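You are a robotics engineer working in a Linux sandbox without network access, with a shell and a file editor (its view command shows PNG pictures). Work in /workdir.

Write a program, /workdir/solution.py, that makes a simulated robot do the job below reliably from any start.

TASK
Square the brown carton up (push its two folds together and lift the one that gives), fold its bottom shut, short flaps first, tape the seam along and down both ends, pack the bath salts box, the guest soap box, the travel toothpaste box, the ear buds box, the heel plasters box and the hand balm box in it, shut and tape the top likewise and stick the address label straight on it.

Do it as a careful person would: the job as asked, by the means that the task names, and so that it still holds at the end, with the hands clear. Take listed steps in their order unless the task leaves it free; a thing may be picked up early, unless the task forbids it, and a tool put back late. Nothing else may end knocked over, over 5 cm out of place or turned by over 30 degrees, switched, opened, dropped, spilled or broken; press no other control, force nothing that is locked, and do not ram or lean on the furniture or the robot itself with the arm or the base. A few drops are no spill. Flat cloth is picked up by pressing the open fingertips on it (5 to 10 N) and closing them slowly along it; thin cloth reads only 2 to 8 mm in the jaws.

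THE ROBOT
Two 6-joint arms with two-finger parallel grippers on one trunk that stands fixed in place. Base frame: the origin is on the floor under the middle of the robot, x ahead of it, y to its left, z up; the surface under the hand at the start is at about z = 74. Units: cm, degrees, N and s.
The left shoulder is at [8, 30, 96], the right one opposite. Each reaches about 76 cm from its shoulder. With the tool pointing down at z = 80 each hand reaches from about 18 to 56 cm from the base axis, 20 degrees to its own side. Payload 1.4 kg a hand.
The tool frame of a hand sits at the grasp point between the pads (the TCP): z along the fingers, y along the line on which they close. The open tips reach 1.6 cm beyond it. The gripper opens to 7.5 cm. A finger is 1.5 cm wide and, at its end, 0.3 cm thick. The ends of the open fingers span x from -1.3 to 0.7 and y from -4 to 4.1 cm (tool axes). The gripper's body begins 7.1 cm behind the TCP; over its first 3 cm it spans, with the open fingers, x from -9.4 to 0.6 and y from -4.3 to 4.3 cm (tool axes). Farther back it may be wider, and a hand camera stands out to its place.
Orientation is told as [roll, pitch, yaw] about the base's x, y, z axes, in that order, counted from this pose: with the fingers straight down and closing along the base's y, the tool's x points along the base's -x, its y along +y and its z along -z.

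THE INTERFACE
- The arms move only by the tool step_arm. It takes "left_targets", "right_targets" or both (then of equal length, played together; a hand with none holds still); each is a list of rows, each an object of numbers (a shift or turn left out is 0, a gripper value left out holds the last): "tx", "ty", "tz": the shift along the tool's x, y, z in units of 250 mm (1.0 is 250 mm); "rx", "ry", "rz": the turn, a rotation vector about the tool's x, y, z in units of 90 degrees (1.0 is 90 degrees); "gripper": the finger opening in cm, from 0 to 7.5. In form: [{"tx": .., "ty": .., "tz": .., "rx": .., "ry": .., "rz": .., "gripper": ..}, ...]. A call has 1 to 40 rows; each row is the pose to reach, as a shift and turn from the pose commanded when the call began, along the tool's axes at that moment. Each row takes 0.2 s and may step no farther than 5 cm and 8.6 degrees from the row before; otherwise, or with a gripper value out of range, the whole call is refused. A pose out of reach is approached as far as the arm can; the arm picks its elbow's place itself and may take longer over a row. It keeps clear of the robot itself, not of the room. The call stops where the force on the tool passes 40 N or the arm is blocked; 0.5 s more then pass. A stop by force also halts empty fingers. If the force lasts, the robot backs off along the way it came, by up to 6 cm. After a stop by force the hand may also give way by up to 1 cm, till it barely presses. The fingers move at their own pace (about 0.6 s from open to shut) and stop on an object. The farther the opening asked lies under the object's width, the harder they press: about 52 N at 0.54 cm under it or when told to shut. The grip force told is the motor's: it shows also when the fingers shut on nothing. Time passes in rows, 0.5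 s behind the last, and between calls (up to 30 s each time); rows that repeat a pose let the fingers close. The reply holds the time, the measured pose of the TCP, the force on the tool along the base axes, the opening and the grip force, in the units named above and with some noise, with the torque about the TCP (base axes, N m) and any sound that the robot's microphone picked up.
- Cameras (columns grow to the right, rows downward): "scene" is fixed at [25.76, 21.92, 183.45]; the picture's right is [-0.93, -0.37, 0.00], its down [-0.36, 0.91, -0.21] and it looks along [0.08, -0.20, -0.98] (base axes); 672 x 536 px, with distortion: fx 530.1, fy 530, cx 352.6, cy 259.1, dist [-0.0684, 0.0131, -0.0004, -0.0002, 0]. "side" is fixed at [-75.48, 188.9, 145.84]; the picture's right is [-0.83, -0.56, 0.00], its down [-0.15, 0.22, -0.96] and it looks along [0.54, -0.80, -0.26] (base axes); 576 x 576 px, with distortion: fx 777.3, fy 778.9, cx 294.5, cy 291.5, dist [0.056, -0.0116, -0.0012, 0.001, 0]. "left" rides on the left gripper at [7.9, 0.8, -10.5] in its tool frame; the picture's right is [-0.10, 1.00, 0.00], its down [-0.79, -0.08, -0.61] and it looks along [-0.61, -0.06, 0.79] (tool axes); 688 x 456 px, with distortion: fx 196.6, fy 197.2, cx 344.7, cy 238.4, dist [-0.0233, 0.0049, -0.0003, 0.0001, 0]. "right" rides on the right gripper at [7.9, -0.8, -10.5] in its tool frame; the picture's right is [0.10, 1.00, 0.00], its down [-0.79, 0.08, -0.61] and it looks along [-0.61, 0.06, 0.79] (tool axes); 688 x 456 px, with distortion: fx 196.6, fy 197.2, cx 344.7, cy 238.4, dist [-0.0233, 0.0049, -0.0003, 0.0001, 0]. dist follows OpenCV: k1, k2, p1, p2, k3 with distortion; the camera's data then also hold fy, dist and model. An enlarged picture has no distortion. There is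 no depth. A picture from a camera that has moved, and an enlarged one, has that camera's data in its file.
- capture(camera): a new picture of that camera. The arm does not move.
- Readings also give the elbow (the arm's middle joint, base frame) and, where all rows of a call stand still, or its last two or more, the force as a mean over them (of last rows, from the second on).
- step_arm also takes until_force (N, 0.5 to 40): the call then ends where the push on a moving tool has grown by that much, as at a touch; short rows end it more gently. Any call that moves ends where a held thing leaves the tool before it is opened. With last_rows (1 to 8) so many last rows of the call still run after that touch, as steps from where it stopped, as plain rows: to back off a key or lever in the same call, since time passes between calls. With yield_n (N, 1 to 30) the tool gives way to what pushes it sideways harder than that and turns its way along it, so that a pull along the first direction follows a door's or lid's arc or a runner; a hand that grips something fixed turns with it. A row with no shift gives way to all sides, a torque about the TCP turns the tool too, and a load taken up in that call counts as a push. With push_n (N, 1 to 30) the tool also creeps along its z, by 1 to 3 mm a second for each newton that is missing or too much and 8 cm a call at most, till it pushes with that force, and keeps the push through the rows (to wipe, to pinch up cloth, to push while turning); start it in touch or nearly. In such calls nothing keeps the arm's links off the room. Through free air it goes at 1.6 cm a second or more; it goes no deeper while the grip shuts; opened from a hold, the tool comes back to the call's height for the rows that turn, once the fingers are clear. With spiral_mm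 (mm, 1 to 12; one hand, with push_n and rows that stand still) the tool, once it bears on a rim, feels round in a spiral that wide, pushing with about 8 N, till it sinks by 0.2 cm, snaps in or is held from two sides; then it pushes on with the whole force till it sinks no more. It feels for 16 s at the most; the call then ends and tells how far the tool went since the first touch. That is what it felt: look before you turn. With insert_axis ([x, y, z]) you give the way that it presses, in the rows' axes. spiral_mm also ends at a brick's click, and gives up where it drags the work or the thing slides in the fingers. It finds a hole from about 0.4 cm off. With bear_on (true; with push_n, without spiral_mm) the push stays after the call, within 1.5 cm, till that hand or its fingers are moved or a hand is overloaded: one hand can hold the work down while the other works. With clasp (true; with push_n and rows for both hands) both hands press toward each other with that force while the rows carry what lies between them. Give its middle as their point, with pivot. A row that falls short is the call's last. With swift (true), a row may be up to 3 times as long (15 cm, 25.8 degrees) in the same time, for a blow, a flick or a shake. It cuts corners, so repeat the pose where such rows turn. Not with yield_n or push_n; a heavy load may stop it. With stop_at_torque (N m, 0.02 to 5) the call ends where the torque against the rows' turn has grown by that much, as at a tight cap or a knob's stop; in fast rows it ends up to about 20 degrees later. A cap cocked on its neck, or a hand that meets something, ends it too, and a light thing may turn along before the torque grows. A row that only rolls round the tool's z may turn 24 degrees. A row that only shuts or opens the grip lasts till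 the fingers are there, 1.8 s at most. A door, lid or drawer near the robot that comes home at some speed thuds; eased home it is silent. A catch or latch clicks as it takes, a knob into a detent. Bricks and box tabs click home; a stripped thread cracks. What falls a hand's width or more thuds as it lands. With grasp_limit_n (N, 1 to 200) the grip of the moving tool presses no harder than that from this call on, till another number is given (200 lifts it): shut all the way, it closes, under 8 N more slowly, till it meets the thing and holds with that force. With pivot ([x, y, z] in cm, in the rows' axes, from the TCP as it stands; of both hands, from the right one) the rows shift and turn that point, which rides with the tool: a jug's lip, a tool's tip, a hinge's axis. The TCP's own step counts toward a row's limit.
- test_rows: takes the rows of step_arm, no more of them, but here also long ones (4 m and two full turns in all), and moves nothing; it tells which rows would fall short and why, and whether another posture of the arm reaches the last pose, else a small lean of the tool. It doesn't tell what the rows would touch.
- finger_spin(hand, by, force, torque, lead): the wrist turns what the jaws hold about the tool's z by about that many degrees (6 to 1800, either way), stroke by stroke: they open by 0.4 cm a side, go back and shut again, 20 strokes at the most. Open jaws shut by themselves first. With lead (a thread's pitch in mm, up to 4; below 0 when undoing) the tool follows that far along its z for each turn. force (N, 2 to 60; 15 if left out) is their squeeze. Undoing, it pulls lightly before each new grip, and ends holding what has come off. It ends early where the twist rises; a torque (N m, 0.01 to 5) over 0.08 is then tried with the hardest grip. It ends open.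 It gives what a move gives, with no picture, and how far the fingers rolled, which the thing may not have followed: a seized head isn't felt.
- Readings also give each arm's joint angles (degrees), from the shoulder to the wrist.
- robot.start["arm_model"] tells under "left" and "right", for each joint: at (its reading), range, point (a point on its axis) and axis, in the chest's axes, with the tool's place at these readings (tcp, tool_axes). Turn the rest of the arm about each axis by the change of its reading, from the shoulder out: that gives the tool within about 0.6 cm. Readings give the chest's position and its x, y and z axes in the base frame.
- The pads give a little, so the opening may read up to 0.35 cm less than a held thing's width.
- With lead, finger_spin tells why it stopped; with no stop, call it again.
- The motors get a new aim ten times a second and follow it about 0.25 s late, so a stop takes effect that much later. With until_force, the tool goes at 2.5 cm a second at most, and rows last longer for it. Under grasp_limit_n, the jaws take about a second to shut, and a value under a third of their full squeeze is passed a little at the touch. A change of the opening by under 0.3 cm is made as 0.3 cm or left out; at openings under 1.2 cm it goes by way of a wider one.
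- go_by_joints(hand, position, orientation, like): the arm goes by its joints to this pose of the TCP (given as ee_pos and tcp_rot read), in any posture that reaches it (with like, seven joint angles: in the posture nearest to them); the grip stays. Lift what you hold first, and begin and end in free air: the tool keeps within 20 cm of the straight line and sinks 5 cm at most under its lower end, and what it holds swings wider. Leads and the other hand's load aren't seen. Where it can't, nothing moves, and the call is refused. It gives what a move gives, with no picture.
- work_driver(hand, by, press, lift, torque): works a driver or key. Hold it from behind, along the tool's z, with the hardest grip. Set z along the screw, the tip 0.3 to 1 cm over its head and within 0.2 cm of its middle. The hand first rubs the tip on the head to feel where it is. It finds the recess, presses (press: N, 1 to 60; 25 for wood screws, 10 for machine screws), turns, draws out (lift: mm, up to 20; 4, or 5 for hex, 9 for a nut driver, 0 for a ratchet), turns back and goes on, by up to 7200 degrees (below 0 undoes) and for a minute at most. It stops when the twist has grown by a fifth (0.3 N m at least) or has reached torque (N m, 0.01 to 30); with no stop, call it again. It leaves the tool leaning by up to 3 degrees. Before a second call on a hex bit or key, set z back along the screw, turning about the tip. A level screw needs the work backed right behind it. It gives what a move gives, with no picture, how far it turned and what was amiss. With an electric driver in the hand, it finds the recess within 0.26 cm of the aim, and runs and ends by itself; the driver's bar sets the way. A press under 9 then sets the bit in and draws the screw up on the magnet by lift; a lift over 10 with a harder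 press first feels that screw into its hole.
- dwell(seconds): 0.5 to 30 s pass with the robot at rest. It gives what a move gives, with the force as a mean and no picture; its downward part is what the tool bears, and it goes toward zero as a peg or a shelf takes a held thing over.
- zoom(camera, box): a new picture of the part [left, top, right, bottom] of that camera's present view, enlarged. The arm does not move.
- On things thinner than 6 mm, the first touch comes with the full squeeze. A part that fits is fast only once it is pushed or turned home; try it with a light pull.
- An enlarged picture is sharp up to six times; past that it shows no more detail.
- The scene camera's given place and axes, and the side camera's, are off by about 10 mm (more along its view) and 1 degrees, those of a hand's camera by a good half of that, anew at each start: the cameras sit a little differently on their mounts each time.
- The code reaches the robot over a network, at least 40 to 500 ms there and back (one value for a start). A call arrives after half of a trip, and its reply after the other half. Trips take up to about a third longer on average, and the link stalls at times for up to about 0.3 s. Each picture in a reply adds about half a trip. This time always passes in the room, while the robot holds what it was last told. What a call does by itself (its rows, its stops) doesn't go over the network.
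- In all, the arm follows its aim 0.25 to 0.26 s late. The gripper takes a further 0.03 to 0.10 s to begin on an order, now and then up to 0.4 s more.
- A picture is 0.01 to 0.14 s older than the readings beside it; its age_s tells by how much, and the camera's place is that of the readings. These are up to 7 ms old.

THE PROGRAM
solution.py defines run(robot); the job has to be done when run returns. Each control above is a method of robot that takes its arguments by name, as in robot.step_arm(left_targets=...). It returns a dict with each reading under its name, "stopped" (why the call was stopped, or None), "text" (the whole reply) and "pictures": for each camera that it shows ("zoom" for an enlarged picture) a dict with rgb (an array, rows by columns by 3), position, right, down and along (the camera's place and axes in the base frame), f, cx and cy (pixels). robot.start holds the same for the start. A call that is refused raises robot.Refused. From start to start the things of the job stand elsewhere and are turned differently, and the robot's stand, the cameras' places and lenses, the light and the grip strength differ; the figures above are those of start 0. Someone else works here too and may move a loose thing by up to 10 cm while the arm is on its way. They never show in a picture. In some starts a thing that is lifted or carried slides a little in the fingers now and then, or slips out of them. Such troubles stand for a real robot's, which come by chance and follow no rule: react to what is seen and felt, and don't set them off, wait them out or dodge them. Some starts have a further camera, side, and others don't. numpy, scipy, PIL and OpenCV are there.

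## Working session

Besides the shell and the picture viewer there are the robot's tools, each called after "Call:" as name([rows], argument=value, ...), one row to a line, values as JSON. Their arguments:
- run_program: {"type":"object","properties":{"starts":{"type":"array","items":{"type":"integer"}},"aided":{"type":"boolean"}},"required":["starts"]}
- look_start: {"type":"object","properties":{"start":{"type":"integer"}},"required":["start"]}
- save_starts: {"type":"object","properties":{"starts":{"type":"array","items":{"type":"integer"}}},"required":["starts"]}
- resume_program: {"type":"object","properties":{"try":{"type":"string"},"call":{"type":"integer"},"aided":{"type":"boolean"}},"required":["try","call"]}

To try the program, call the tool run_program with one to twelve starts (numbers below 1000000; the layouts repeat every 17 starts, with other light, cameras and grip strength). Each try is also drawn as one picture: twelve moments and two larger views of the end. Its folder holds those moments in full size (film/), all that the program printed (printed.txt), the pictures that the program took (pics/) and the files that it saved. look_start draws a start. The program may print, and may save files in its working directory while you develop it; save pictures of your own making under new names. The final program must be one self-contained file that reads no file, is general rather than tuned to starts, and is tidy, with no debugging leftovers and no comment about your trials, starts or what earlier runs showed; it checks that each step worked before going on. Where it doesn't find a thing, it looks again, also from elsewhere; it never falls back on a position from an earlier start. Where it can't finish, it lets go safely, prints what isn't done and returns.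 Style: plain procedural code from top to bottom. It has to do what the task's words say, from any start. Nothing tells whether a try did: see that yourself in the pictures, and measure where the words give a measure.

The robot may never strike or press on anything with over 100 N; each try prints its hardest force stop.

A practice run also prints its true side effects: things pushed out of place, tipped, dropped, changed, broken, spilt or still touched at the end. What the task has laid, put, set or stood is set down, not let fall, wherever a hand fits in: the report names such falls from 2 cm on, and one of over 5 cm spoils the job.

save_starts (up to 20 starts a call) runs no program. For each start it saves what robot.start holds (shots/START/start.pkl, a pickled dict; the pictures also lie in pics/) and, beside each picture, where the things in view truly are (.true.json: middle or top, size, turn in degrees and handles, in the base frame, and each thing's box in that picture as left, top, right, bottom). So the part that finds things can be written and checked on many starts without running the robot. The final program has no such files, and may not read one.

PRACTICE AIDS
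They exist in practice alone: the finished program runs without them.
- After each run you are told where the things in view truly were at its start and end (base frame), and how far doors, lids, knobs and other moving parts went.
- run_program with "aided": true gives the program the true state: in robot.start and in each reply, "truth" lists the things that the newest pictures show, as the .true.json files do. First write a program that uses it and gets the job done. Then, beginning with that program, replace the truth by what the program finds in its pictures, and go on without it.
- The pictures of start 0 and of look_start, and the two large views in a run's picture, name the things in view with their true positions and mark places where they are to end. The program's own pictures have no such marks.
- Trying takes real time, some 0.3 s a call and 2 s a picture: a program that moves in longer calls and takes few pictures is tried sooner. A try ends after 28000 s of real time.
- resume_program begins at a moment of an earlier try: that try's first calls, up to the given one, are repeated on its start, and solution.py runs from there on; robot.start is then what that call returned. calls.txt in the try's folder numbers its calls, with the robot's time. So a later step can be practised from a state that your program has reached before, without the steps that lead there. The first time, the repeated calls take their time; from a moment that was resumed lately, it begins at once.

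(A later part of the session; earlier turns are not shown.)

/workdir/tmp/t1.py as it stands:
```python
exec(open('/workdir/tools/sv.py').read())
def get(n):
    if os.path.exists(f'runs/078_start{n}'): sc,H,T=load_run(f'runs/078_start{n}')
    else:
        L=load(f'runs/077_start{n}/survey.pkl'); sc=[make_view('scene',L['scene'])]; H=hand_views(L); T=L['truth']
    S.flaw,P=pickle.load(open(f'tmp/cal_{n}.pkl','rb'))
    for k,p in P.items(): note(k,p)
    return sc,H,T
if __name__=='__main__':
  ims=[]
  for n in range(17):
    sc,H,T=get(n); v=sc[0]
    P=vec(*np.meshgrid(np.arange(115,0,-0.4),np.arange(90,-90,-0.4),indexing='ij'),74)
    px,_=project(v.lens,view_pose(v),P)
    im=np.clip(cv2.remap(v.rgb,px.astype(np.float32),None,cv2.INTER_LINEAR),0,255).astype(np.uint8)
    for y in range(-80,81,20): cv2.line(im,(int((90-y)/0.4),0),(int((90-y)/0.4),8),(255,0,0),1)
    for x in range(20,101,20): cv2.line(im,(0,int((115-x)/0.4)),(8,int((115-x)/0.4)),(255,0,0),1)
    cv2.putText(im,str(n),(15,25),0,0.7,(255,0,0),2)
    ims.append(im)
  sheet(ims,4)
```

```bash
cd /workdir && cat src/job.py && cat src/motion.py
```

```text
# ---------------------------------------------------------------- the job

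def keep_watch():
    """Look anew at whatever no longer seems to lie where it was."""
    view = shoot("scene")[0]
    for name in ("gun", *SLOTS):
        if name in S.pose and name not in S.packed:
            quality, in_sight = likeness([without_others(view, name)], name)[:, 0]
            if in_sight > 0.3 and quality < 0.38:
                relocate(name)


def clear_table():
    for _ in range(2):
        keep_watch()
        for name in sorted(SLOTS, key=lambda name: -abs(S.pose[name][0][1] + 7)):
            if in_the_way(name):
                move_aside(name)


def facing_up():
    """1 if the carton's top is up, -1 if its bottom is, 0 if it lies on a wall."""
    return round(S.pose["carton"][1][2, 2])


def stand_upside_down():
    if facing_up() == 0:
        raise_carton("bottom", UPSIDE_DOWN_SPOTS)
        stand_by("left")
        track()
    require(facing_up() == -1, "the carton does not stand on its top")


def set_square():
    carry_by_short_flaps("bottom", spot_pose(UPSIDE_DOWN_SPOTS[0], "bottom"))
    stand_by(*HANDS)
    track()
    require(abs(S.shear - 90) < 9, "the carton is not square")


def fold_long_flaps(end):
    if not shut_enough(end):
        slide_carton(end, seam_spot(end))
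        break_long_flaps(end)
    look_at_flaps(LONG_FACES, end)
    require(shut_enough(end), "the long flaps stand too far open")


def turn_over():
    if facing_up() == -1:
        lay_on_side(LYING_SPOTS)
        stand_by("right")
        track()
    if facing_up() == 0:
        raise_carton("top", UPRIGHT_SPOTS)
        stand_by("left")
        track()
    require(facing_up() == 1, "the carton does not stand upright")
    slide_carton("top", spot_pose(PACKING_SPOT, "top"))


def shut_short_top_flaps():
    for name in SLOTS:
        forget(name)
    fold_short_flaps("top")


def put_label_on():
    if "feeder" not in S.blocks:
        take_label()
    if "left" in S.held:
        stick_label()
    check_label()


STEPS = [("find the things", survey), ("lay the tape gun ready", turn_gun), ("make room", clear_table), ("square the carton up", square_up),
         ("stand the carton on its top", stand_upside_down), ("set the carton square", set_square),
         ("fold the short bottom flaps", fold_short_flaps, "bottom"), ("fold the long bottom flaps", fold_long_flaps, "bottom"),
         ("tape the bottom", tape_seam, "bottom"), ("turn the carton over", turn_over),
         *((f"pack the {name}", pack_box, name) for name in SLOTS),
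         ("fold the short top flaps", shut_short_top_flaps), ("fold the long top flaps", fold_long_flaps, "top"),
         ("tape the top", tape_seam, "top"), ("stick the label on", put_label_on), ("put the tape gun back", return_gun)]


def release(hand):
    """After a mishap: note what has slipped out of a hand, let go of a pinched flap and draw the hand back."""
    if S.held.get(hand, "label") != "label" and gap(hand) < 1.2:
        empty_hand(hand)
        fingers(**{hand: 3.0}, grasp_limit_n=200)
    elif hand not in S.held and S.now[hand + "_grip_force"] > 5 and gap(hand) > 0.1:
        fingers(**{hand: min(gap(hand) + 2.5, 7.5)}, grasp_limit_n=200)
    if clearance(moved(riding(hand), where(hand)), room()) < 2.5:
        draw_back(hand)


def put_back(hand):
    """Set what a hand holds down where it was taken from, and stand by."""
    name = S.held.get(hand)
    if name == "gun":
        lay_gun(S.former[name])
    elif name in SLOTS:
        set_box_down(hand, S.taken_at, S.former[name])
    stand_by(hand)


def take_stock():
    if "seen" in vars(S):
        track()
        for name in ("gun", *SLOTS):
            if name not in S.pose and name not in S.packed:
                search(name)
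        keep_watch()


def worked(step, *details):
    try:
        step(*details)
        return True
    except Exception as trouble:
        dbg(trouble_text(trouble))
        print(f"Trouble: {trouble}")
        return False


def recover():
    for step, *details in [(rest, 1.0)] + [(step, hand) for step in (release, put_back) for hand in HANDS] + [(take_stock,)]:
        worked(step, *details)


def attempt(step, *details):
    """Do a step; after a mishap, get the hands free, look at things anew and try again."""
    for _ in range(5):
        if worked(step, *details):
            return True
        recover()
    return False


def run(robot):
    begin(robot)
    begin_seeing()
    for k, (_, step, *details) in enumerate(STEPS):
        if not attempt(step, *details):
            print("Not done: " + "; ".join(what for what, *_ in STEPS[k:]))
            if "home" in vars(S) and step is not return_gun:
                attempt(return_gun)
            return
    print("The parcel is packed, taped and labelled.")


# ---------------------------------------------------------------- moving the arms

class State:
    """What the program knows: the robot, its last readings and what has been measured."""


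S = State()


class Trouble(Exception):
    """A step did not work."""


def require(condition, complaint):
    if not condition:
        raise Trouble(complaint)


def begin(robot):
    S.robot = robot
    S.now = robot.start
    S.flaw = {hand: np.zeros(18) for hand in HANDS}
    S.sent = {hand: read_pose(hand) for hand in HANDS}
    S.lead = {hand: np.zeros(6) for hand in HANDS}
    S.unsure, S.packed, S.awkward = set(), set(), set()
    S.goal, S.load, S.held, S.grip, S.carried, S.pose, S.blocks, S.flaps = ({} for _ in range(8))
    S.shear, S.sounds = 2.0, []


def other(hand):
    return HANDS[hand == "left"]


def read_pose(hand):
    return np.array(S.now[hand + "_ee_pos"], float), rpy(*S.now[hand + "_tcp_rot"])


def sag(q):
    """How far the arm's weight bends the joints beyond their readings."""
    upper, fore, last = np.radians(np.moveaxis(np.cumsum(q[..., 1:4], -1), -1, 0))
    swing = np.radians(q[..., 4])
    return vec(0, 0.49 * np.sin(upper) + 0.37 * np.sin(fore - 0.24), 0, 0.64 * np.sin(last), 0.47 * np.cos(last) * np.sin(swing), 0)


def true_base(hand, flaw):
    """A flaw holds six joint offsets, the camera mount's shift and turn, and the arm base's; the base's told place
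    makes up for most of what the offsets would shift a hand that points down."""
    return arm_base(hand) + flaw[12:15] + 0.43 * (flaw[2] + flaw[3]) * X, from_rotvec(np.radians(flaw[15:18] - 0.9 * Y))


def pose_at(hand, q, flaw=None):
    """Where the tool truly is at these joint readings."""
    flaw = S.flaw[hand] if flaw is None else flaw
    (p, R), (base, tilt) = forward(hand, q + sag(q) + flaw[:6]), true_base(hand, flaw)
    return base + (p - arm_base(hand)) @ tilt.T, tilt @ R


def joints_at(hand, pose):
    """The joint readings that put the tool truly at this pose."""
    base, tilt = true_base(hand, S.flaw[hand])
    q = inverse(hand, arm_base(hand) + (pose[0] - base) @ tilt, tilt.T @ pose[1]) - S.flaw[hand][:6]
    return q - sag(q)


def wrench(push, lever):
    return np.r_[push, np.cross(lever, push) / 100]


def placed(point, R, offset, push=np.zeros(3)):
    """The pose that puts a point riding with the tool at a place, where it exerts a force."""
    return point - R @ offset, R, wrench(push, R @ offset)


def joints_to_send(hand, pose):
    """The joint angles to ask for a true pose; its third part, if any, is a force and torque to exert there."""
    q = joints_at(hand, pose)
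    effort = pose[2] if len(pose) > 2 else np.zeros(6)
    if hand in S.load:
        weight, centre = S.load[hand]
        effort = effort + wrench(weight * Z, pose[1] @ centre)
    return q + np.degrees(jacobian(hand, q) @ effort / JOINT_STIFFNESS)


def joint_slack(q):
    """Degrees left before the nearest joint's end; below zero where a pose is out of reach."""
    return np.minimum(q - JOINT_LOW, JOINT_HIGH - q).min(-1)


def slack(hand, pose):
    return joint_slack(joints_at(hand, pose))


def where(hand):
    return pose_at(hand, inverse(hand, *read_pose(hand)))


def aimed(hand):
    return S.goal.get(hand) or pose_at(hand, inverse(hand, *S.sent[hand]))


def falls_short(hand):
    return aimed(hand)[0] - where(hand)[0]


def gap(hand):
    return S.now[hand + "_finger_gap"]


def between(a, b, t):
    """The pose a fraction t of the way from pose a to pose b."""
    push = sum(share * pose[2] for share, pose in ((1 - t, a), (t, b)) if len(pose) > 2)
    return a[0] + t * (b[0] - a[0]), a[1] @ from_rotvec(t * rotvec(a[1].T @ b[1])), push + np.zeros(6)


def rows_between(pairs, step, swing):
    """How many rows it takes to get from the first to the second pose of all these pairs."""
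    count = max(max(norm(b[0] - a[0]) / step, angle_between(a[1], b[1]) / swing) for a, b in pairs)
    return max(1, math.ceil(count - 1e-6))


def as_row(origin, pose):
    shift = origin[1].T @ (pose[0] - origin[0]) / 25.0
    spin = rotvec(origin[1].T @ pose[1]) / (math.pi / 2)
    return dict(zip(("tx", "ty", "tz", "rx", "ry", "rz"), map(float, (*shift, *spin))))


def move(left=None, right=None, step=2.0, swing=6.0, grip=None, hold=0, **options):
    """Lead the hands through lists of true poses.

    Each joint's aim runs ahead by what its friction would hold it back."""
    paths = {hand: path for hand, path in (("left", left), ("right", right)) if path}
    require(paths and all(slack(hand, pose) > -4 for hand, path in paths.items() for pose in path), "a place is out of reach")
    last = {hand: aimed(hand) for hand in paths}
    joints = {hand: joints_to_send(hand, last[hand]) for hand in paths}
    rows = []
    for k in range(max(len(path) for path in paths.values())):
        goal = {hand: path[min(k, len(path) - 1)] for hand, path in paths.items()}
        count = rows_between([(forward(h, joints[h]), forward(h, joints_to_send(h, goal[h]))) for h in paths], step, swing)
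        for i in range(count):
            rows.append({})
            for hand in paths:
                q = joints_to_send(hand, between(last[hand], goal[hand], (i + 1) / count))
                S.lead[hand] = np.clip(S.lead[hand] + 2 * (q - joints[hand]), -JOINT_LAG, JOINT_LAG)
                joints[hand], rows[-1][hand] = q, forward(hand, q + S.lead[hand])
        last = goal
    S.goal.update(last)
    play(rows + rows[-1:] * hold, grip, **options)


def play(rows, grip=None, **options):
    """Send rows of poses, as the motors read them, in as few calls as they allow."""
    hands, queue, S.sounds = list(rows[0]), [], []
    for before, row in zip([S.sent] + rows, rows):
        count = rows_between([(before[hand], row[hand]) for hand in hands], 4.8, 8.3)
        queue += [{hand: between(before[hand], row[hand], (i + 1) / count)[:2] for hand in hands} for i in range(count)]
    while queue:
        part = list(itertools.takewhile(lambda row: all(angle_between(S.sent[h][1], row[h][1]) < 150 for h in hands), queue[:40]))
        queue = queue[len(part):]
        call = {hand + "_targets": [as_row(S.sent[hand], row[hand]) for row in part] for hand in hands}
        for hand, opening in (grip or {}).items():
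            call[hand + "_targets"][0]["gripper"] = float(opening)
        S.now = S.robot.step_arm(**call, **options)
        S.sounds += re.findall(r"\w+", S.now.get("heard") or "")
        misses = [float(cm) + float(degrees) / 4 for cm, degrees in re.findall(r"short by ([\d.]+) cm and ([\d.]+) deg", S.now["text"])]
        if misses:
            S.unsure.update(hands)
        if S.now["stopped"] or max(misses, default=0) > 2.5:
            for hand in hands:
                way = [S.sent[hand]] + [row[hand] for row in part]
                S.sent[hand] = read_pose(hand) if "the measured one" in S.now["text"] else nearest_on(way, read_pose(hand))
                S.goal.pop(hand, None)
                S.unsure.add(hand)
            raise Trouble("a move was stopped")
        S.sent.update(part[-1])


def reset_aim(hand):
    """After a stop it is not known just where the motors aim; in free air, tell them anew."""
    p, R = S.sent[hand]
    angles = Rotation.from_matrix(R @ TOOL_DOWN).as_euler("xyz", degrees=True)
    try:
        S.now = S.robot.go_by_joints(hand=hand, position=list(map(float, p)), orientation=list(map(float, angles)))
        S.unsure.discard(hand)
    except S.robot.Refused:
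        pass


def nearest_on(path, pose):
    """The pose on a path that lies nearest to the given one."""
    options = [between(a, b, t)[:2] for a, b in zip(path, path[1:]) for t in np.linspace(0, 1, 11)]
    return min(options, key=lambda o: norm(o[0] - pose[0]) + 0.1 * angle_between(o[1], pose[1]))


def fingers(rows=4, **openings):
    options = {key: openings.pop(key) for key in list(openings) if key not in HANDS}
    play([{hand: S.sent[hand] for hand in openings}] * rows, openings, **options)


def rest(seconds=0.5):
    S.now = S.robot.dwell(seconds=seconds)


def settle(tolerance=0.15, **goals):
    """Make up for what the soft joints fall short of these poses, in free air."""
    for _ in range(3):
        paths = {}
        for hand, goal in goals.items():
            p, R = where(hand)
            if norm(goal[0] - p) > tolerance or angle_between(goal[1], R) > 6 * tolerance:
                sent = aimed(hand)
                paths[hand] = [(sent[0] + 0.7 * (goal[0] - p), from_rotvec(0.7 * rotvec(goal[1] @ R.T)) @ sent[1])]
        if not paths:
            return
        move(**paths)
```

```bash
cd /workdir && for s in 21 24 19 23; do echo == $s; grep -n -A32 -m1 "tape the bottom" runs/110_start$s/log.txt | cut -c1-230 | head -40; done
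```

```text
== 21
== 24
== 19
141:DONE tape the bottom cpu 9 == checkpoint 09 at call 514 t=1362.1
142-514 first_good 1 1.5
143-514 lay (array([50., -7., 74.]), -44) 1.5
144-517 first_good 1 -0.0
145-517 press -0.0 (hd 0 lean 48 q [ 35. -29. -44.])
146-526 carried th=87.4 bb=90 bt=-3 ft=2 lb=91 lt=22 [48.5, -7.8, 74.4] -45.0 2
147-526 first_good 2 1.9
148-526 press 1.9 (hd -16 lean 48 q [ 19. -19. -64.])
149-531 out th=87.4 bb=90 bt=-1 lt=10 rb=90 [48.6, -7.6, 74.2] -46.0 0
150-539 TRACK true [48.9 -7.9 81.9] hd -46 up [-0. -1.  0.] th 87 bb=90 fb=90 lb=91 rb=90 | prior (1.1,0.9,-0.0) hd 1.6 sh -1  | seen (-0.0,-0.1,-0.0) hd -0.4 sh 1  0.76
151-539 first_good 1 2.0
152-539 raise (array([47., -7., 74.]), -24) 2.0 (hd -76 lean 90 q [-54.  61. -90.]) (hd -24 lean 60 q [ -2. -26. -17.])
153-544 TRACK true [48.9 -7.9 81.8] hd -46 up [-0. -1.  0.] th 87 bb=90 bt=-1 ft=1 lt=10 | prior (-0.0,-0.1,0.0) hd -0.3 sh 1 lt-10 | seen (-0.0,-0.1,0.0) hd 0.5 sh -0 lt-10 0.78
154-547 carried th=87.4 bb=90 ft=1 lt=10 [50.1, -0.1, 79.3] -25.0 89
155-554 TRACK true [47.1 -7.2 79.2] hd -25 up [-0. -0.  1.] th 87 bb=90 lt=10 | prior (-0.1,0.2,0.0) hd 1.0 sh -0 lt-10 | seen (0.1,-0.1,0.0) hd -0.2 sh 0 lt-10 0.83
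156-554 slide left 6.1 (hd -25 lean 48 q [ 5. -9. -8.]) (hd -65 lean 48 q [18. 21. 19.])
157-560 TRACK true [47.1 -7.2 79.2] hd -25 up [-0. -0.  1.] th 87 fb=90 ft=1 lb=90 lt=10 | prior (0.0,-0.1,-0.0) hd -0.1 sh 0 lt-10 | seen (0.0,-0.1,-0.0) hd -0.3 sh 0 lt-10 0.82
158-563 carried th=87.4 fb=90 lb=90 lt=10 [50.1, -11.0, 79.3] -65.0 90
159-570 TRACK true [ 43.3 -14.6  79.2] hd -65 up [ 0. -0.  1.] th 87 rb=90 | prior (-0.3,-0.4,-0.0) hd 0.0 sh 0  | seen (0.0,-0.1,-0.0) hd 0.1 sh 0  0.81
160-DONE turn the carton over cpu 6 == checkpoint 10 at call 570 t=1530.6
161-573 SEEN heel  0.0,-0.1,-1 moved 0.0
162-573 shift heel plasters box left [1.5 1.5 1. ] (hd -168 lean 6 q [64. -1.  1.]) (hd -160 lean 6 q [ 55.   5. -47.]) [40.   7.  75.2]
163-576 seen from left 67.5 [-4.5  2.6 -1.4] 2.6
164-579 faces heel plasters box [1.8 0.8 2.1 2.3 2.7 3.7] [7.5 5.  2.4]
165-582 SEEN heel  0.2,-0.1,-0 moved 5.6
166-582 TROUBLE Trouble('the heel plasters box has moved') @ pack_box:2548 > shift_box:2488 > take_box:2392 > seen_from:1359 > stayed:1344 > require:191  th=87.4 rb=90 [50.1, -11.0, 79.2] -65.0 90
167-Trouble: the heel plasters box has moved
168-588 TRACK true [ 43.3 -14.6  79.2] hd -65 up [ 0. -0.  1.] th 87 rb=90 | prior (0.0,-0.1,-0.0) hd 0.1 sh 0  | seen (-0.0,-0.1,-0.0) hd 0.1 sh 0  0.81
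169-591 SEEN trave 0.1,-0.1,-1 moved 0.3
170-594 SEEN heel  0.1,-0.0,-1 moved 0.1
171-594 shift heel plasters box left [1.5 1.5 1. ] (hd -166 lean 6 q [55. -1.  4.]) (hd -160 lean 6 q [ 55.   5. -47.]) [40.   7.  75.2]
172-597 seen from left 77.8 [ 0.2  0.  -0.2] 0.2
173-599 gap 4.9 5.0 [-0. -0.  0.]
== 23
120:DONE tape the bottom cpu 4 == checkpoint 09 at call 425 t=1075.3
121-425 first_good 1 1.9
122-425 lay (array([50., -7., 74.]), -44) 1.9
123-429 first_good 1 1.0
124-429 press 1.0 (hd -87 lean 72 q [ 7. 60. 20.])
125-440 carried th=87.4 bb=90 bt=-2 ft=2 lb=90 lt=24 [48.7, -7.3, 74.3] -44.0 2
126-440 first_good 2 1.9
127-440 press 1.9 (hd -16 lean 48 q [ 19. -19. -67.])
128-445 out th=87.4 bb=90 bt=-1 lt=12 rb=90 [48.8, -7.2, 74.2] -45.0 0
129-453 TRACK true [49.  -7.4 81.9] hd -45 up [ 0. -1.  0.] th 87 bb=90 fb=90 lb=90 lt=12 rb=90 | prior (1.0,0.4,-0.0) hd 0.9 sh -0 lt-12 | seen (-0.0,-0.4,-0.0) hd -0.5 sh -0 lt-12 0.74
130-453 first_good 1 2.0
131-453 raise (array([47., -7., 74.]), -24) 2.0 (hd -75 lean 90 q [-53.  61. -93.]) (hd -24 lean 60 q [ -1. -26. -19.])
132-458 TRACK true [49.  -7.4 81.8] hd -45 up [-0. -1. -0.] th 87 bb=90 bt=-1 ft=1 lb=90 lt=12 | prior (-0.0,-0.4,-0.0) hd -0.4 sh -0 lt-12 | seen (-0.0,-0.4,-0.0) hd -0.1 sh -0 lt-12 0.77
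133-461 carried th=87.4 bb=90 ft=1 lt=12 [49.7, 0.3, 79.2] -24.0 89
134-468 TRACK true [46.8 -6.9 79.2] hd -24 up [-0. -0.  1.] th 87 bb=90 lt=12 | prior (0.2,-0.1,0.0) hd -0.1 sh -0 lt-12 | seen (0.0,-0.4,0.0) hd -0.4 sh 0 lt-12 0.8
135-468 slide left 6.1 (hd -24 lean 48 q [  5. -10. -11.]) (hd -65 lean 48 q [19. 21. 17.])
136-474 TRACK true [46.9 -6.9 79.2] hd -24 up [-0. -0.  1.] th 87 fb=90 ft=1 lb=90 lt=12 | prior (-0.0,-0.4,-0.0) hd -0.4 sh 0 lt-12 | seen (0.0,-0.3,-0.0) hd -0.6 sh 0 lt-12 0.84
137-477 carried th=87.4 fb=90 lb=90 lt=12 [50.2, -11.0, 79.3] -64.0 90
138-484 TRACK true [ 43.4 -14.7  79.2] hd -64 up [-0. -0.  1.] th 87 bb=90 rb=90 | prior (-0.4,-0.3,-0.0) hd -1.3 sh 0  | seen (-0.1,-0.3,-0.0) hd -0.1 sh 0  0.84
139-DONE turn the carton over cpu 6 == checkpoint 10 at call 484 t=1237.9
140-487 SEEN heel  0.2,-0.3,-1 moved 0.1
141-487 shift heel plasters box left [1.5 1.5 1. ] (hd -33 lean 18 q [43.  6. 18.]) (hd 0 lean 18 q [ 25. -10. -35.]) [40.   7.  75.2]
142-491 seen from left 77.8 [ 0.2 -0.1 -0.2] 0.1
143-493 gap 4.9 5.0 [0.2 0.  0.1]
144-502 SEEN heel  -0.1,-0.3,0 moved 0.7
145-502 pack heel plasters box 1.0 0.6 [-1.1  0.   1. ] (hd 0 lean 36 q [18. 27. 50.]) (hd -38 lean 41 q [ 7. 33. 87.])
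146-505 seen from right 77.8 [ 0.4  0.1 -0. ] 0.3
147-507 gap 4.9 5.0 [-0.1  0.  -0. ]
148-511 in hand fit 64.5
149-511 INHAND heel plasters box prior [ 0.  -0.5 -0.1] seen [-0.1 -0.4  0.2] turned 0.9
150-512 in: heel  [-0.4 -0.1  1.2] 1 21 hand off [-0.1  0.  -0. ]
151-513 in: heel  [-0.5  0.3 -0. ] -1 0
152-518 TRACK true [ 43.5 -14.7  79.2] hd -64 up [-0.  0.  1.] th 87 rb=90 | prior (-0.1,-0.3,-0.0) hd -0.1 sh 0  | seen (-0.1,-0.3,-0.0) hd -0.1 sh 0  0.85
```

```bash
cd /workdir && sed -n 1,320p src/dev.py | grep -n -A14 "^def gt\|^def snap\|^def run_steps\|^def fl" | cut -c1-260; cat exp/t1.py
```

```text
78:def snap(name, centre=None, size=40, cams=("scene", "side")):
79-    """Save enlarged pictures round a point."""
80-    ims = []
81-    for cam in cams:
82-        if cam in ("left", "right"):
83-            ims.append(S.robot.capture(camera=cam)["pictures"][cam]["rgb"]); continue
84-        if cam not in S.cams:
85-            continue
86-        c = S.cams[cam]
87-        u = project_dev(c, centre)[0]
88-        w = size / np.linalg.norm(np.array(centre) - c["position"]) * c["f"] / 2
89-        H, W = c["shape"]
90-        u = np.clip(u, [w, w * 0.8], [W - w, H - w * 0.8])
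91-        box = [int(max(0, u[0] - w)), int(max(0, u[1] - w * 0.8)), int(min(W, u[0] + w)), int(min(H, u[1] + w * 0.8))]
92-        ims.append(S.robot.zoom(camera=cam, box=box)["pictures"]["zoom"]["rgb"])
--
176:def flap_text(T):
177-    return " ".join("".join(w[0] for w in k.split()[2:4]) + f"={t['now']:.0f}" for k, t in sorted(T.items()) if 'now' in t and 'flap' in k and abs(t['now']) > 0.7)
178-
179-
180:def fl(tag=''):
181-    T = S.robot.truth; c = T.get('brown carton', {})
182-    return f"{tag} th={theta(T)} {flap_text(T)} {c.get('centre')} {c.get('yaw')} {c.get('tilt')}"
183-
184-
185-def carton_truth(T):
186-    A = []; B = []; th = theta(T) or S.shear; flaps = {}
187-    if 'brown carton' in T: A.append(wall_frame('front', th)[0]); B.append(T['brown carton']['centre'])
188-    for w in SHORT_FACES + LONG_FACES:
189-        if f'brown carton {w} wall' in T: A.append(wall_frame(w, th)[0]); B.append(T[f'brown carton {w} wall']['centre'])
190-        for e in ENDS:
191-            t = T.get(f'brown carton {w} {e} flap')
192-            if t: A.append(flap_frame(w, e, 0, th)[0]); B.append(t['pivot']); flaps[w, e] = t['now']
193-    if 'brown carton inside' in T: A.append(wall_frame('front', th)[0] + vec(0, -7.675, -4.5)); B.append(T['brown carton inside']['top'])
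194-    A = np.array(A); B = np.array(B)
--
261:def gt(tag=''):
262-    """roller place in seam coordinates, by the readings"""
263-    t = seam_direction(); o = roller_spot(0, 0); B = np.array([t, np.cross(Z, t), Z])
264-    G = compose(where('right'), invert(S.grip['right']))
265-    beta = np.degrees(np.arctan2(-G[1][:, 0] @ t, -G[1][2, 0]))
266-    c = S.robot.truth.get('brown carton', {})
267-    return f"{tag} roller {(B @ (point_of(G, ROLLER) - o)).round(1)} b={beta:.0f} C {c.get('centre')} {c.get('yaw')}"
268-
269-
270-def contents(only=None):
271-    D = invert(deck()); out = []
272-    for n in [only] if only else BOX_SIZES:
273-        t = (S.robot.truth if only else S.robot.union).get(n)
274-        if t and norm(point_of(D, np.array(t['centre']))) < 14: out.append(f"{n[:5]} {(point_of(D, np.array(t['centre'])) - point_of(D, slot_pose(n)[0])).round(1)} {wrap(t['yaw'] - heading_of(slot_pose(n)[1][:, 0]), 180):.0f} {t.get('tilt')}")
275-    return 'in: ' + ' | '.join(out)
--
290:def run_steps(until=None):
291-    """dev: the steps one after the other, with a checkpoint after each"""
292-    if 'step' not in S.__dict__:
293-        begin_seeing(); S.step = 0
294-    while S.step < (until or len(STEPS)):
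295-        what, step, *args = STEPS[S.step]
296-        t = time.process_time()
297-        if not attempt(step, *args):
298-            say('GAVE UP', what); return
299-        if S.step == 0: print(errors()); REC.clear()
300-        S.step += 1
301-        print(f'DONE {what} cpu {time.process_time() - t:.0f}', end=' '); checkpoint(f'{S.step:02d}')
302-    snap('9999', S.pose['carton'][0], 34, ('scene',))
303-    say('ALL DONE')
304-
def main():
    fetch_gun(TAPING_GRIP)
    go("right", rolling(-3, -10, 20))
    track()
    hold_flaps_down("top")
    ahead, down, low = 6 * seam_direction(), -6 * Z, FIRST_WALL[0][1]
    def pic(tag):
        say(gt(tag)[:30], S.now.get('heard'))
    go("right", rolling(-END_WALL - 1.5, 6.4, 10))
    move(right=[rolling(-END_WALL - 0.6, 7.0, 10)], step=0.6); pic('a')
    move(right=[rolling(-END_WALL, 6.2, 10), rolling(-END_WALL, 4.4, 10, ahead), rolling(-END_WALL, 2.2, 10, ahead)], step=0.6); pic('b')
    move(right=[rolling(-END_WALL, 2.2, 10), rolling(-END_WALL - 0.5, -1, 10)], step=0.6); pic('e')
    move(right=[rolling(-9.7, -1, 10), rolling(-9.7, 0, 10)], step=0.6); pic('f')
```

```bash
cd /workdir && for s in 17 19 21 22 23 24 25 26 27 28 31; do echo == $s; grep -n "press roller\|on top roller\|down roller\|cut roller" runs/110_start$s/log.txt | cut -c1-130 | head -12; done; ls runs/110_start21 | head -30
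```

```text
== 17
113:416 press roller [-11.4   0.2  -5.1] b=8 C [46.0, -14.5, 86.6] -26.0
116:420 on top roller [-8.   0.2 -0. ] b=11 C [46.0, -14.5, 86.6] -26.0
121:431 down roller [12.3 -0.2 -5.6] b=56 C [46.0, -14.5, 86.6] -26.0
123:432 cut roller [12.6 -0.8 -5.4] b=27 C [46.3, -14.2, 86.6] -26.0
265:878 press roller [-11.4   0.2  -5.1] b=8 C [52.5, -1.0, 79.2] -27.0
268:882 on top roller [-8.   0.2 -0.1] b=11 C [52.5, -1.0, 79.2] -27.0
273:893 down roller [12.4 -0.1 -6. ] b=56 C [52.5, -1.0, 79.2] -27.0
275:894 cut roller [12.8 -0.7 -5.8] b=27 C [52.5, -1.0, 79.2] -27.0
== 19
104:401 press roller [-11.3   0.3  -5.3] b=7 C [46.1, -14.2, 86.6] -28.0
106:405 on top roller [-7.8  0.1 -0. ] b=11 C [46.1, -14.2, 86.6] -28.0
109:416 down roller [12.1 -0.2 -5.8] b=56 C [46.0, -14.3, 86.6] -28.0
110:417 cut roller [12.3 -0.4 -5.5] b=28 C [46.8, -14.2, 86.6] -27.0
111:418 cut roller [12.5 -0.6 -5.4] b=22 C [46.9, -14.1, 86.6] -28.0
112:419 cut roller [12.6 -0.8 -5.1] b=16 C [46.9, -14.0, 86.6] -28.0
126:471 press roller [-11.2   0.3  -5.2] b=7 C [47.6, -14.4, 86.6] -31.0
129:475 on top roller [-8.   0.1 -0. ] b=11 C [47.6, -14.4, 86.6] -31.0
134:486 down roller [12.3 -0.3 -5.6] b=56 C [47.6, -14.4, 86.6] -31.0
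136:487 cut roller [12.6 -0.6 -5.5] b=27 C [47.7, -14.3, 86.6] -31.0
295:982 press roller [-11.6   0.4  -5.1] b=8 C [52.4, -1.2, 79.2] -30.0
298:986 on top roller [-8.2 -0.2  0.1] b=11 C [52.4, -1.2, 79.2] -30.0
== 21
145:480 press roller [-12.2   0.6  -4.5] b=9 C [45.4, -15.1, 86.6] -27.0
147:484 on top roller [-11.9   1.   -0.7] b=15 C [45.4, -15.1, 86.6] -27.0
150:495 down roller [ 14.1   2.5 -11. ] b=54 C [42.3, -0.6, 93.2] -76.0
151:496 cut roller [ 13.1   6.2 -11.4] b=30 C [45.6, -1.7, 93.9] -69.0
152:497 cut roller [ 13.    6.3 -11.3] b=25 C [46.1, -1.1, 94.0] -68.0
153:498 cut roller [ 13.3   6.2 -11.1] b=19 C [46.5, -1.0, 93.9] -69.0
== 22
133:451 press roller [-12.    0.4  -5. ] b=8 C [46.1, -14.8, 86.6] -27.0
136:455 on top roller [-8.2  0.2  0.1] b=11 C [46.1, -14.8, 86.6] -27.0
141:466 down roller [11.9  0.1 -5.5] b=56 C [46.1, -14.8, 86.6] -27.0
143:467 cut roller [12.1 -0.4 -5.5] b=28 C [46.3, -14.6, 86.6] -26.0
285:908 press roller [-11.9   0.2  -4.9] b=9 C [52.5, -1.5, 79.2] -28.0
288:912 on top roller [-8.3 -0.1  0.3] b=11 C [52.5, -1.5, 79.2] -28.0
293:923 down roller [12.3 -0.  -5.8] b=56 C [52.5, -1.5, 79.2] -28.0
295:924 cut roller [12.5 -0.8 -5.5] b=28 C [52.5, -1.5, 79.2] -28.0
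== 23
105:382 press roller [-12.    0.3  -4.5] b=9 C [46.1, -14.4, 86.6] -26.0
108:386 on top roller [-8.   0.1  0. ] b=11 C [46.1, -14.4, 86.6] -26.0
113:397 down roller [11.8  0.2 -5.5] b=56 C [46.1, -14.4, 86.6] -26.0
115:398 cut roller [12.  -0.4 -5.5] b=28 C [46.3, -14.1, 86.6] -26.0
264:875 press roller [-11.9   0.2  -4.7] b=9 C [52.3, -0.9, 79.2] -27.0
266:879 on top roller [-8.2 -0.1  0.1] b=11 C [52.3, -0.9, 79.2] -27.0
271:890 down roller [11.9  0.3 -6. ] b=56 C [52.3, -0.9, 79.2] -27.0
273:891 cut roller [12.1 -0.6 -5.6] b=28 C [52.3, -0.9, 79.2] -27.0
== 24
89:354 press roller [-11.5   0.3  -4.6] b=8 C [45.7, -15.7, 86.6] -26.0
91:358 on top roller [-11.1   0.9  -0.6] b=14 C [45.7, -15.7, 86.6] -26.0
94:369 down roller [14.3  1.5 -9.3] b=54 C [44.2, -3.7, 92.5] -70.0
95:370 cut roller [ 16.3   5.9 -12.4] b=23 C [44.9, -4.2, 92.7] -66.0
96:371 cut roller [ 17.3   6.1 -12.1] b=16 C [45.2, -4.4, 92.8] -65.0
97:372 cut roller [ 18.2   6.1 -11.9] b=9 C [45.3, -4.4, 92.8] -65.0
== 25
94:371 press roller [-11.8   0.1  -4.9] b=8 C [45.8, -14.7, 86.6] -27.0
97:375 on top roller [-7.9  0.1  0.1] b=11 C [45.9, -14.7, 86.6] -27.0
102:386 down roller [12.   0.1 -5.9] b=56 C [45.9, -14.7, 86.6] -27.0
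104:387 cut roller [11.7 -0.1 -5.6] b=28 C [46.5, -15.3, 86.6] -24.0
250:834 press roller [-11.7   0.1  -4.8] b=8 C [52.5, -1.2, 79.2] -27.0
253:838 on top roller [-7.8  0.2 -0. ] b=11 C [52.5, -1.2, 79.2] -27.0
258:849 down roller [12.   0.3 -6.2] b=56 C [52.5, -1.2, 79.2] -27.0
260:850 cut roller [12.2 -0.2 -5.9] b=28 C [52.5, -1.2, 79.2] -27.0
== 26
120:424 press roller [-11.8   0.3  -5.1] b=8 C [46.2, -14.6, 86.6] -26.0
123:428 on top roller [-7.9  0.2 -0. ] b=10 C [46.2, -14.6, 86.6] -26.0
128:439 down roller [12.1 -0.1 -5.4] b=56 C [46.2, -14.7, 86.6] -26.0
130:440 cut roller [12.3 -0.4 -5.6] b=28 C [46.7, -14.6, 86.6] -25.0
281:901 press roller [-11.6   0.2  -5. ] b=8 C [52.5, -1.2, 79.2] -27.0
284:905 on top roller [-7.9  0.1  0.1] b=11 C [52.5, -1.2, 79.2] -27.0
289:916 down roller [12.6 -0.3 -5.9] b=55 C [52.5, -1.2, 79.2] -27.0
291:917 cut roller [12.9 -0.6 -5.9] b=27 C [52.5, -1.2, 79.2] -27.0
== 27
91:350 press roller [-11.7   0.3  -4.9] b=8 C [44.1, -14.3, 86.6] -27.0
93:354 on top roller [-11.2   0.8  -0.3] b=15 C [44.1, -14.4, 86.6] -27.0
96:365 down roller [13.  -0.8 -5.3] b=55 C [41.5, 4.9, 91.5] -91.0
97:366 cut roller [13.3 -1.3 -4.9] b=27 C [41.5, 4.8, 91.5] -91.0
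98:367 cut roller [13.3 -1.4 -4.7] b=21 C [41.5, 4.8, 91.5] -91.0
99:368 cut roller [13.3 -1.4 -4.6] b=15 C [41.5, 4.8, 91.5] -91.0
== 28
120:409 press roller [-11.3   0.1  -4.9] b=7 C [45.9, -14.7, 86.6] -27.0
123:413 on top roller [-8.1  0.1  0. ] b=11 C [45.9, -14.7, 86.6] -27.0
128:424 down roller [11.9  0.  -5.9] b=56 C [46.2, -15.3, 86.6] -25.0
130:425 cut roller [12.2  0.  -5.8] b=28 C [46.3, -15.1, 86.6] -25.0
283:894 press roller [-11.5   0.2  -5. ] b=8 C [52.6, -1.4, 79.2] -27.0
287:898 on top roller [-7.8  0.3 -0. ] b=11 C [52.6, -1.4, 79.2] -27.0
292:909 down roller [12.1  0.2 -6.1] b=56 C [52.6, -1.4, 79.2] -27.0
294:910 cut roller [12.5 -0.1 -6. ] b=28 C [52.6, -1.4, 79.2] -27.0
== 31
136:459 press roller [-11.8   0.3  -5. ] b=8 C [45.6, -15.0, 86.6] -27.0
138:463 on top roller [-11.4   0.8  -0.5] b=15 C [45.6, -15.1, 86.6] -27.0
141:474 down roller [12.8  0.4 -6.9] b=56 C [42.5, 2.6, 91.7] -84.0
142:475 cut roller [11.1  0.  -5. ] b=29 C [42.5, 2.5, 91.8] -83.0
143:476 cut roller [11.2 -0.5 -4.9] b=23 C [42.5, 2.5, 91.8] -83.0
144:477 cut roller [ 9.6 -0.8 -4.1] b=19 C [42.4, 2.4, 91.8] -83.0
calls.txt
ck_01.pkl
ck_02.pkl
ck_03.pkl
ck_04.pkl
ck_05.pkl
ck_06.pkl
ck_07.pkl
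ck_08.pkl
ck_end.pkl
film
film.png
log.txt
pics
printed.txt
rec_0066_relocate.pkl
rec_0070_relocate.pkl
rec_0082_relocate.pkl
rec_0085_relocate.pkl
rec_0099_relocate.pkl
rec_0102_relocate.pkl
rec_0118_relocate.pkl
rec_0121_relocate.pkl
rec_0136_relocate.pkl
rec_0140_track.pkl
rec_0149_track.pkl
rec_0167_track.pkl
rec_0174_relocate.pkl
rec_0188_relocate.pkl
rec_0191_relocate.pkl
```

```bash
cd /workdir && sed -n 345,362p runs/110_start24/calls.txt | cut -c1-300; sed -n 80,100p runs/110_start24/log.txt | cut -c1-250; sed -n 1,77p src/dev.py | cut -c1-220
```

```text
345 797.2 s zoom
346 797.3 s zoom
347 797.5 s zoom
348 799.3 s step_arm
349 806.6 s step_arm
350 808.2 s step_arm
351 815.2 s step_arm
352 817.5 s step_arm
353 819.5 s step_arm
354 823.1 s step_arm
355 824.5 s step_arm
356 828.5 s step_arm
357 830.6 s step_arm
358 833.0 s step_arm
359 836.5 s step_arm
360 841.1 s step_arm
361 843.1 s step_arm
362 850.2 s step_arm
313 back th=87.4 fb=53 lb=89 rb=91 [46.1, -14.3, 86.6] -26.0 90
332 TRACK true [49.8 -8.2 86.6] hd -26 up [ 0.  0. -1.] th 87 fb=53 ft=2 lb=89 rb=91 | prior (0.1,0.9,-0.0) hd 0.4 sh -1 lb+4 | seen (0.1,0.3,-0.0) hd 0.4 sh -1 lb+4 0.83
DONE fold the long bottom flaps cpu 4 == checkpoint 08 at call 332 t=776.5
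334 SEEN gun 0.0,0.6,-1 moved 0.2
338 SEEN gun 0.2,0.2,0 moved 0.4
345 in hand fit 76.9
345 INHAND gun prior [-0.7  0.2  0.7] seen [-0.5  0.3  0.3] turned 2.8
347 TRACK true [49.8 -8.2 86.6] hd -26 up [-0.  0. -1.] th 87 bb=34 fb=53 lb=89 rb=91 | prior (0.1,0.3,-0.0) hd 0.3 sh -1 lb+4 | seen (0.1,0.2,-0.0) hd 0.2 sh 0 lb+4 0.88
  [call 354 heard: rip]
354 press roller [-11.5   0.3  -4.6] b=8 C [45.7, -15.7, 86.6] -26.0
  [call 355 heard: rip]
358 on top roller [-11.1   0.9  -0.6] b=14 C [45.7, -15.7, 86.6] -26.0
  [call 362 heard: snap]
364 hold 3.1
369 down roller [14.3  1.5 -9.3] b=54 C [44.2, -3.7, 92.5] -70.0
370 cut roller [ 16.3   5.9 -12.4] b=23 C [44.9, -4.2, 92.7] -66.0
371 cut roller [ 17.3   6.1 -12.1] b=16 C [45.2, -4.4, 92.8] -65.0
372 cut roller [ 18.2   6.1 -11.9] b=9 C [45.3, -4.4, 92.8] -65.0
394 TROUBLE Trouble('the carton is not to be made out') @ tape_seam:2278 > track:3050 > track:1404 > require:191  th=92.1 bb=21 fb=52 lb=88 rb=90 [29.3, 46.8, 96.6] 72.0 107
Trouble: the carton is not to be made out
  [call 397 heard: thud]


# ---------------------------------------------------------------- DEV harness
import pickle, os, traceback, time
from PIL import Image
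np.set_printoptions(precision=2, suppress=True, linewidth=200, legacy="1.25")
cs = cos_sin


class Counter:
    def __init__(self, robot, n=0):
        self._r = robot; self.n = n; self.start = robot.start; self.Refused = robot.Refused
        self.truth = {}; self.union = {}
        self._t(robot.start)

    def _t(self, r):
        if r.get("truth"):
            self.truth = {k: t for k, t in self.truth.items() if "now" not in t}
        for t in r.get("truth") or []:
            self.truth[t["name"]] = self.union[t["name"]] = t

    def __getattr__(self, name):
        f = getattr(self._r, name)
        def call(**k):
            try:
                r = f(**k)
            finally:
                self.n += 1
            self._t(r)
            for key in r:
                if "sound" in key or "heard" in key: print(f"  [call {self.n} {key}: {r[key]}]")
            if r.get("stopped"):
                print(f"  [call {self.n} {name}: {r['stopped'][:70]} F {r.get('left_ft_force')} {r.get('right_ft_force')}]")
            for l in r.get("text", "").split("\n"):
                if name != "test_rows" and any(w in l for w in ("short", "clear of", "reach")): print(f"  [call {self.n} text: {l[:250]}]")
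            return r
        return call


def checkpoint(name):
    d = {k: v for k, v in S.__dict__.items() if k != "robot"}
    d["now"] = {k: v for k, v in S.now.items() if k not in ("pictures", "truth")}
    d.pop("debug", None)
    if "wide" in d: d["wide"] = {k: dict(p, rgb=np.zeros(p["rgb"].shape[:2] + (0,), np.uint8)) for k, p in S.wide.items()}
    pickle.dump((S.robot.n, d), open(f"ck_{name}.pkl", "wb"))
    print(f"== checkpoint {name} at call {S.robot.n} t={S.now['clock']}")


def dev_begin(robot, resume=None):
    if resume:
        n, d = pickle.loads(resume)
        S.__dict__.update(d)
        S.robot = Counter(robot, n)
        for k in ('carried', 'pose', 'blocks', 'flaps', 'held', 'grip'): S.__dict__.setdefault(k, {})
        S.sounds = []; S.__dict__.setdefault('unsure', set()); S.__dict__.setdefault('packed', set()); S.__dict__.setdefault('awkward', set())
        S.__dict__.setdefault('lead', {h: np.zeros(6) for h in HANDS})
        S.load = {h: l for h, l in S.__dict__.get('load', {}).items() if l[0]}
    else:
        begin(Counter(robot)); S.flaps = {}


def show(tag="", hands=HANDS):
    for h in hands:
        p, R = where(h); a = aimed(h)
        print(f"{S.robot.n} {tag} {h[0]} tip={(p + R @ TIP).round(1)} lag={(a[0] - p).round(1)} F={force(h).round(0)} gap={gap(h)}".replace("  ", " "))


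def project_dev(pic, P):
    A = np.array([pic["right"], pic["down"], pic["along"]])
    c = (np.atleast_2d(P) - pic["position"]) @ A.T
    x = c[:, :2] / c[:, 2:]
    if "dist" in pic:
        r2 = (x ** 2).sum(1, keepdims=True)
        x = x * (1 + pic["dist"][0] * r2 + pic["dist"][1] * r2 ** 2)
    return x * pic["f"] + [pic["cx"], pic["cy"]]
```

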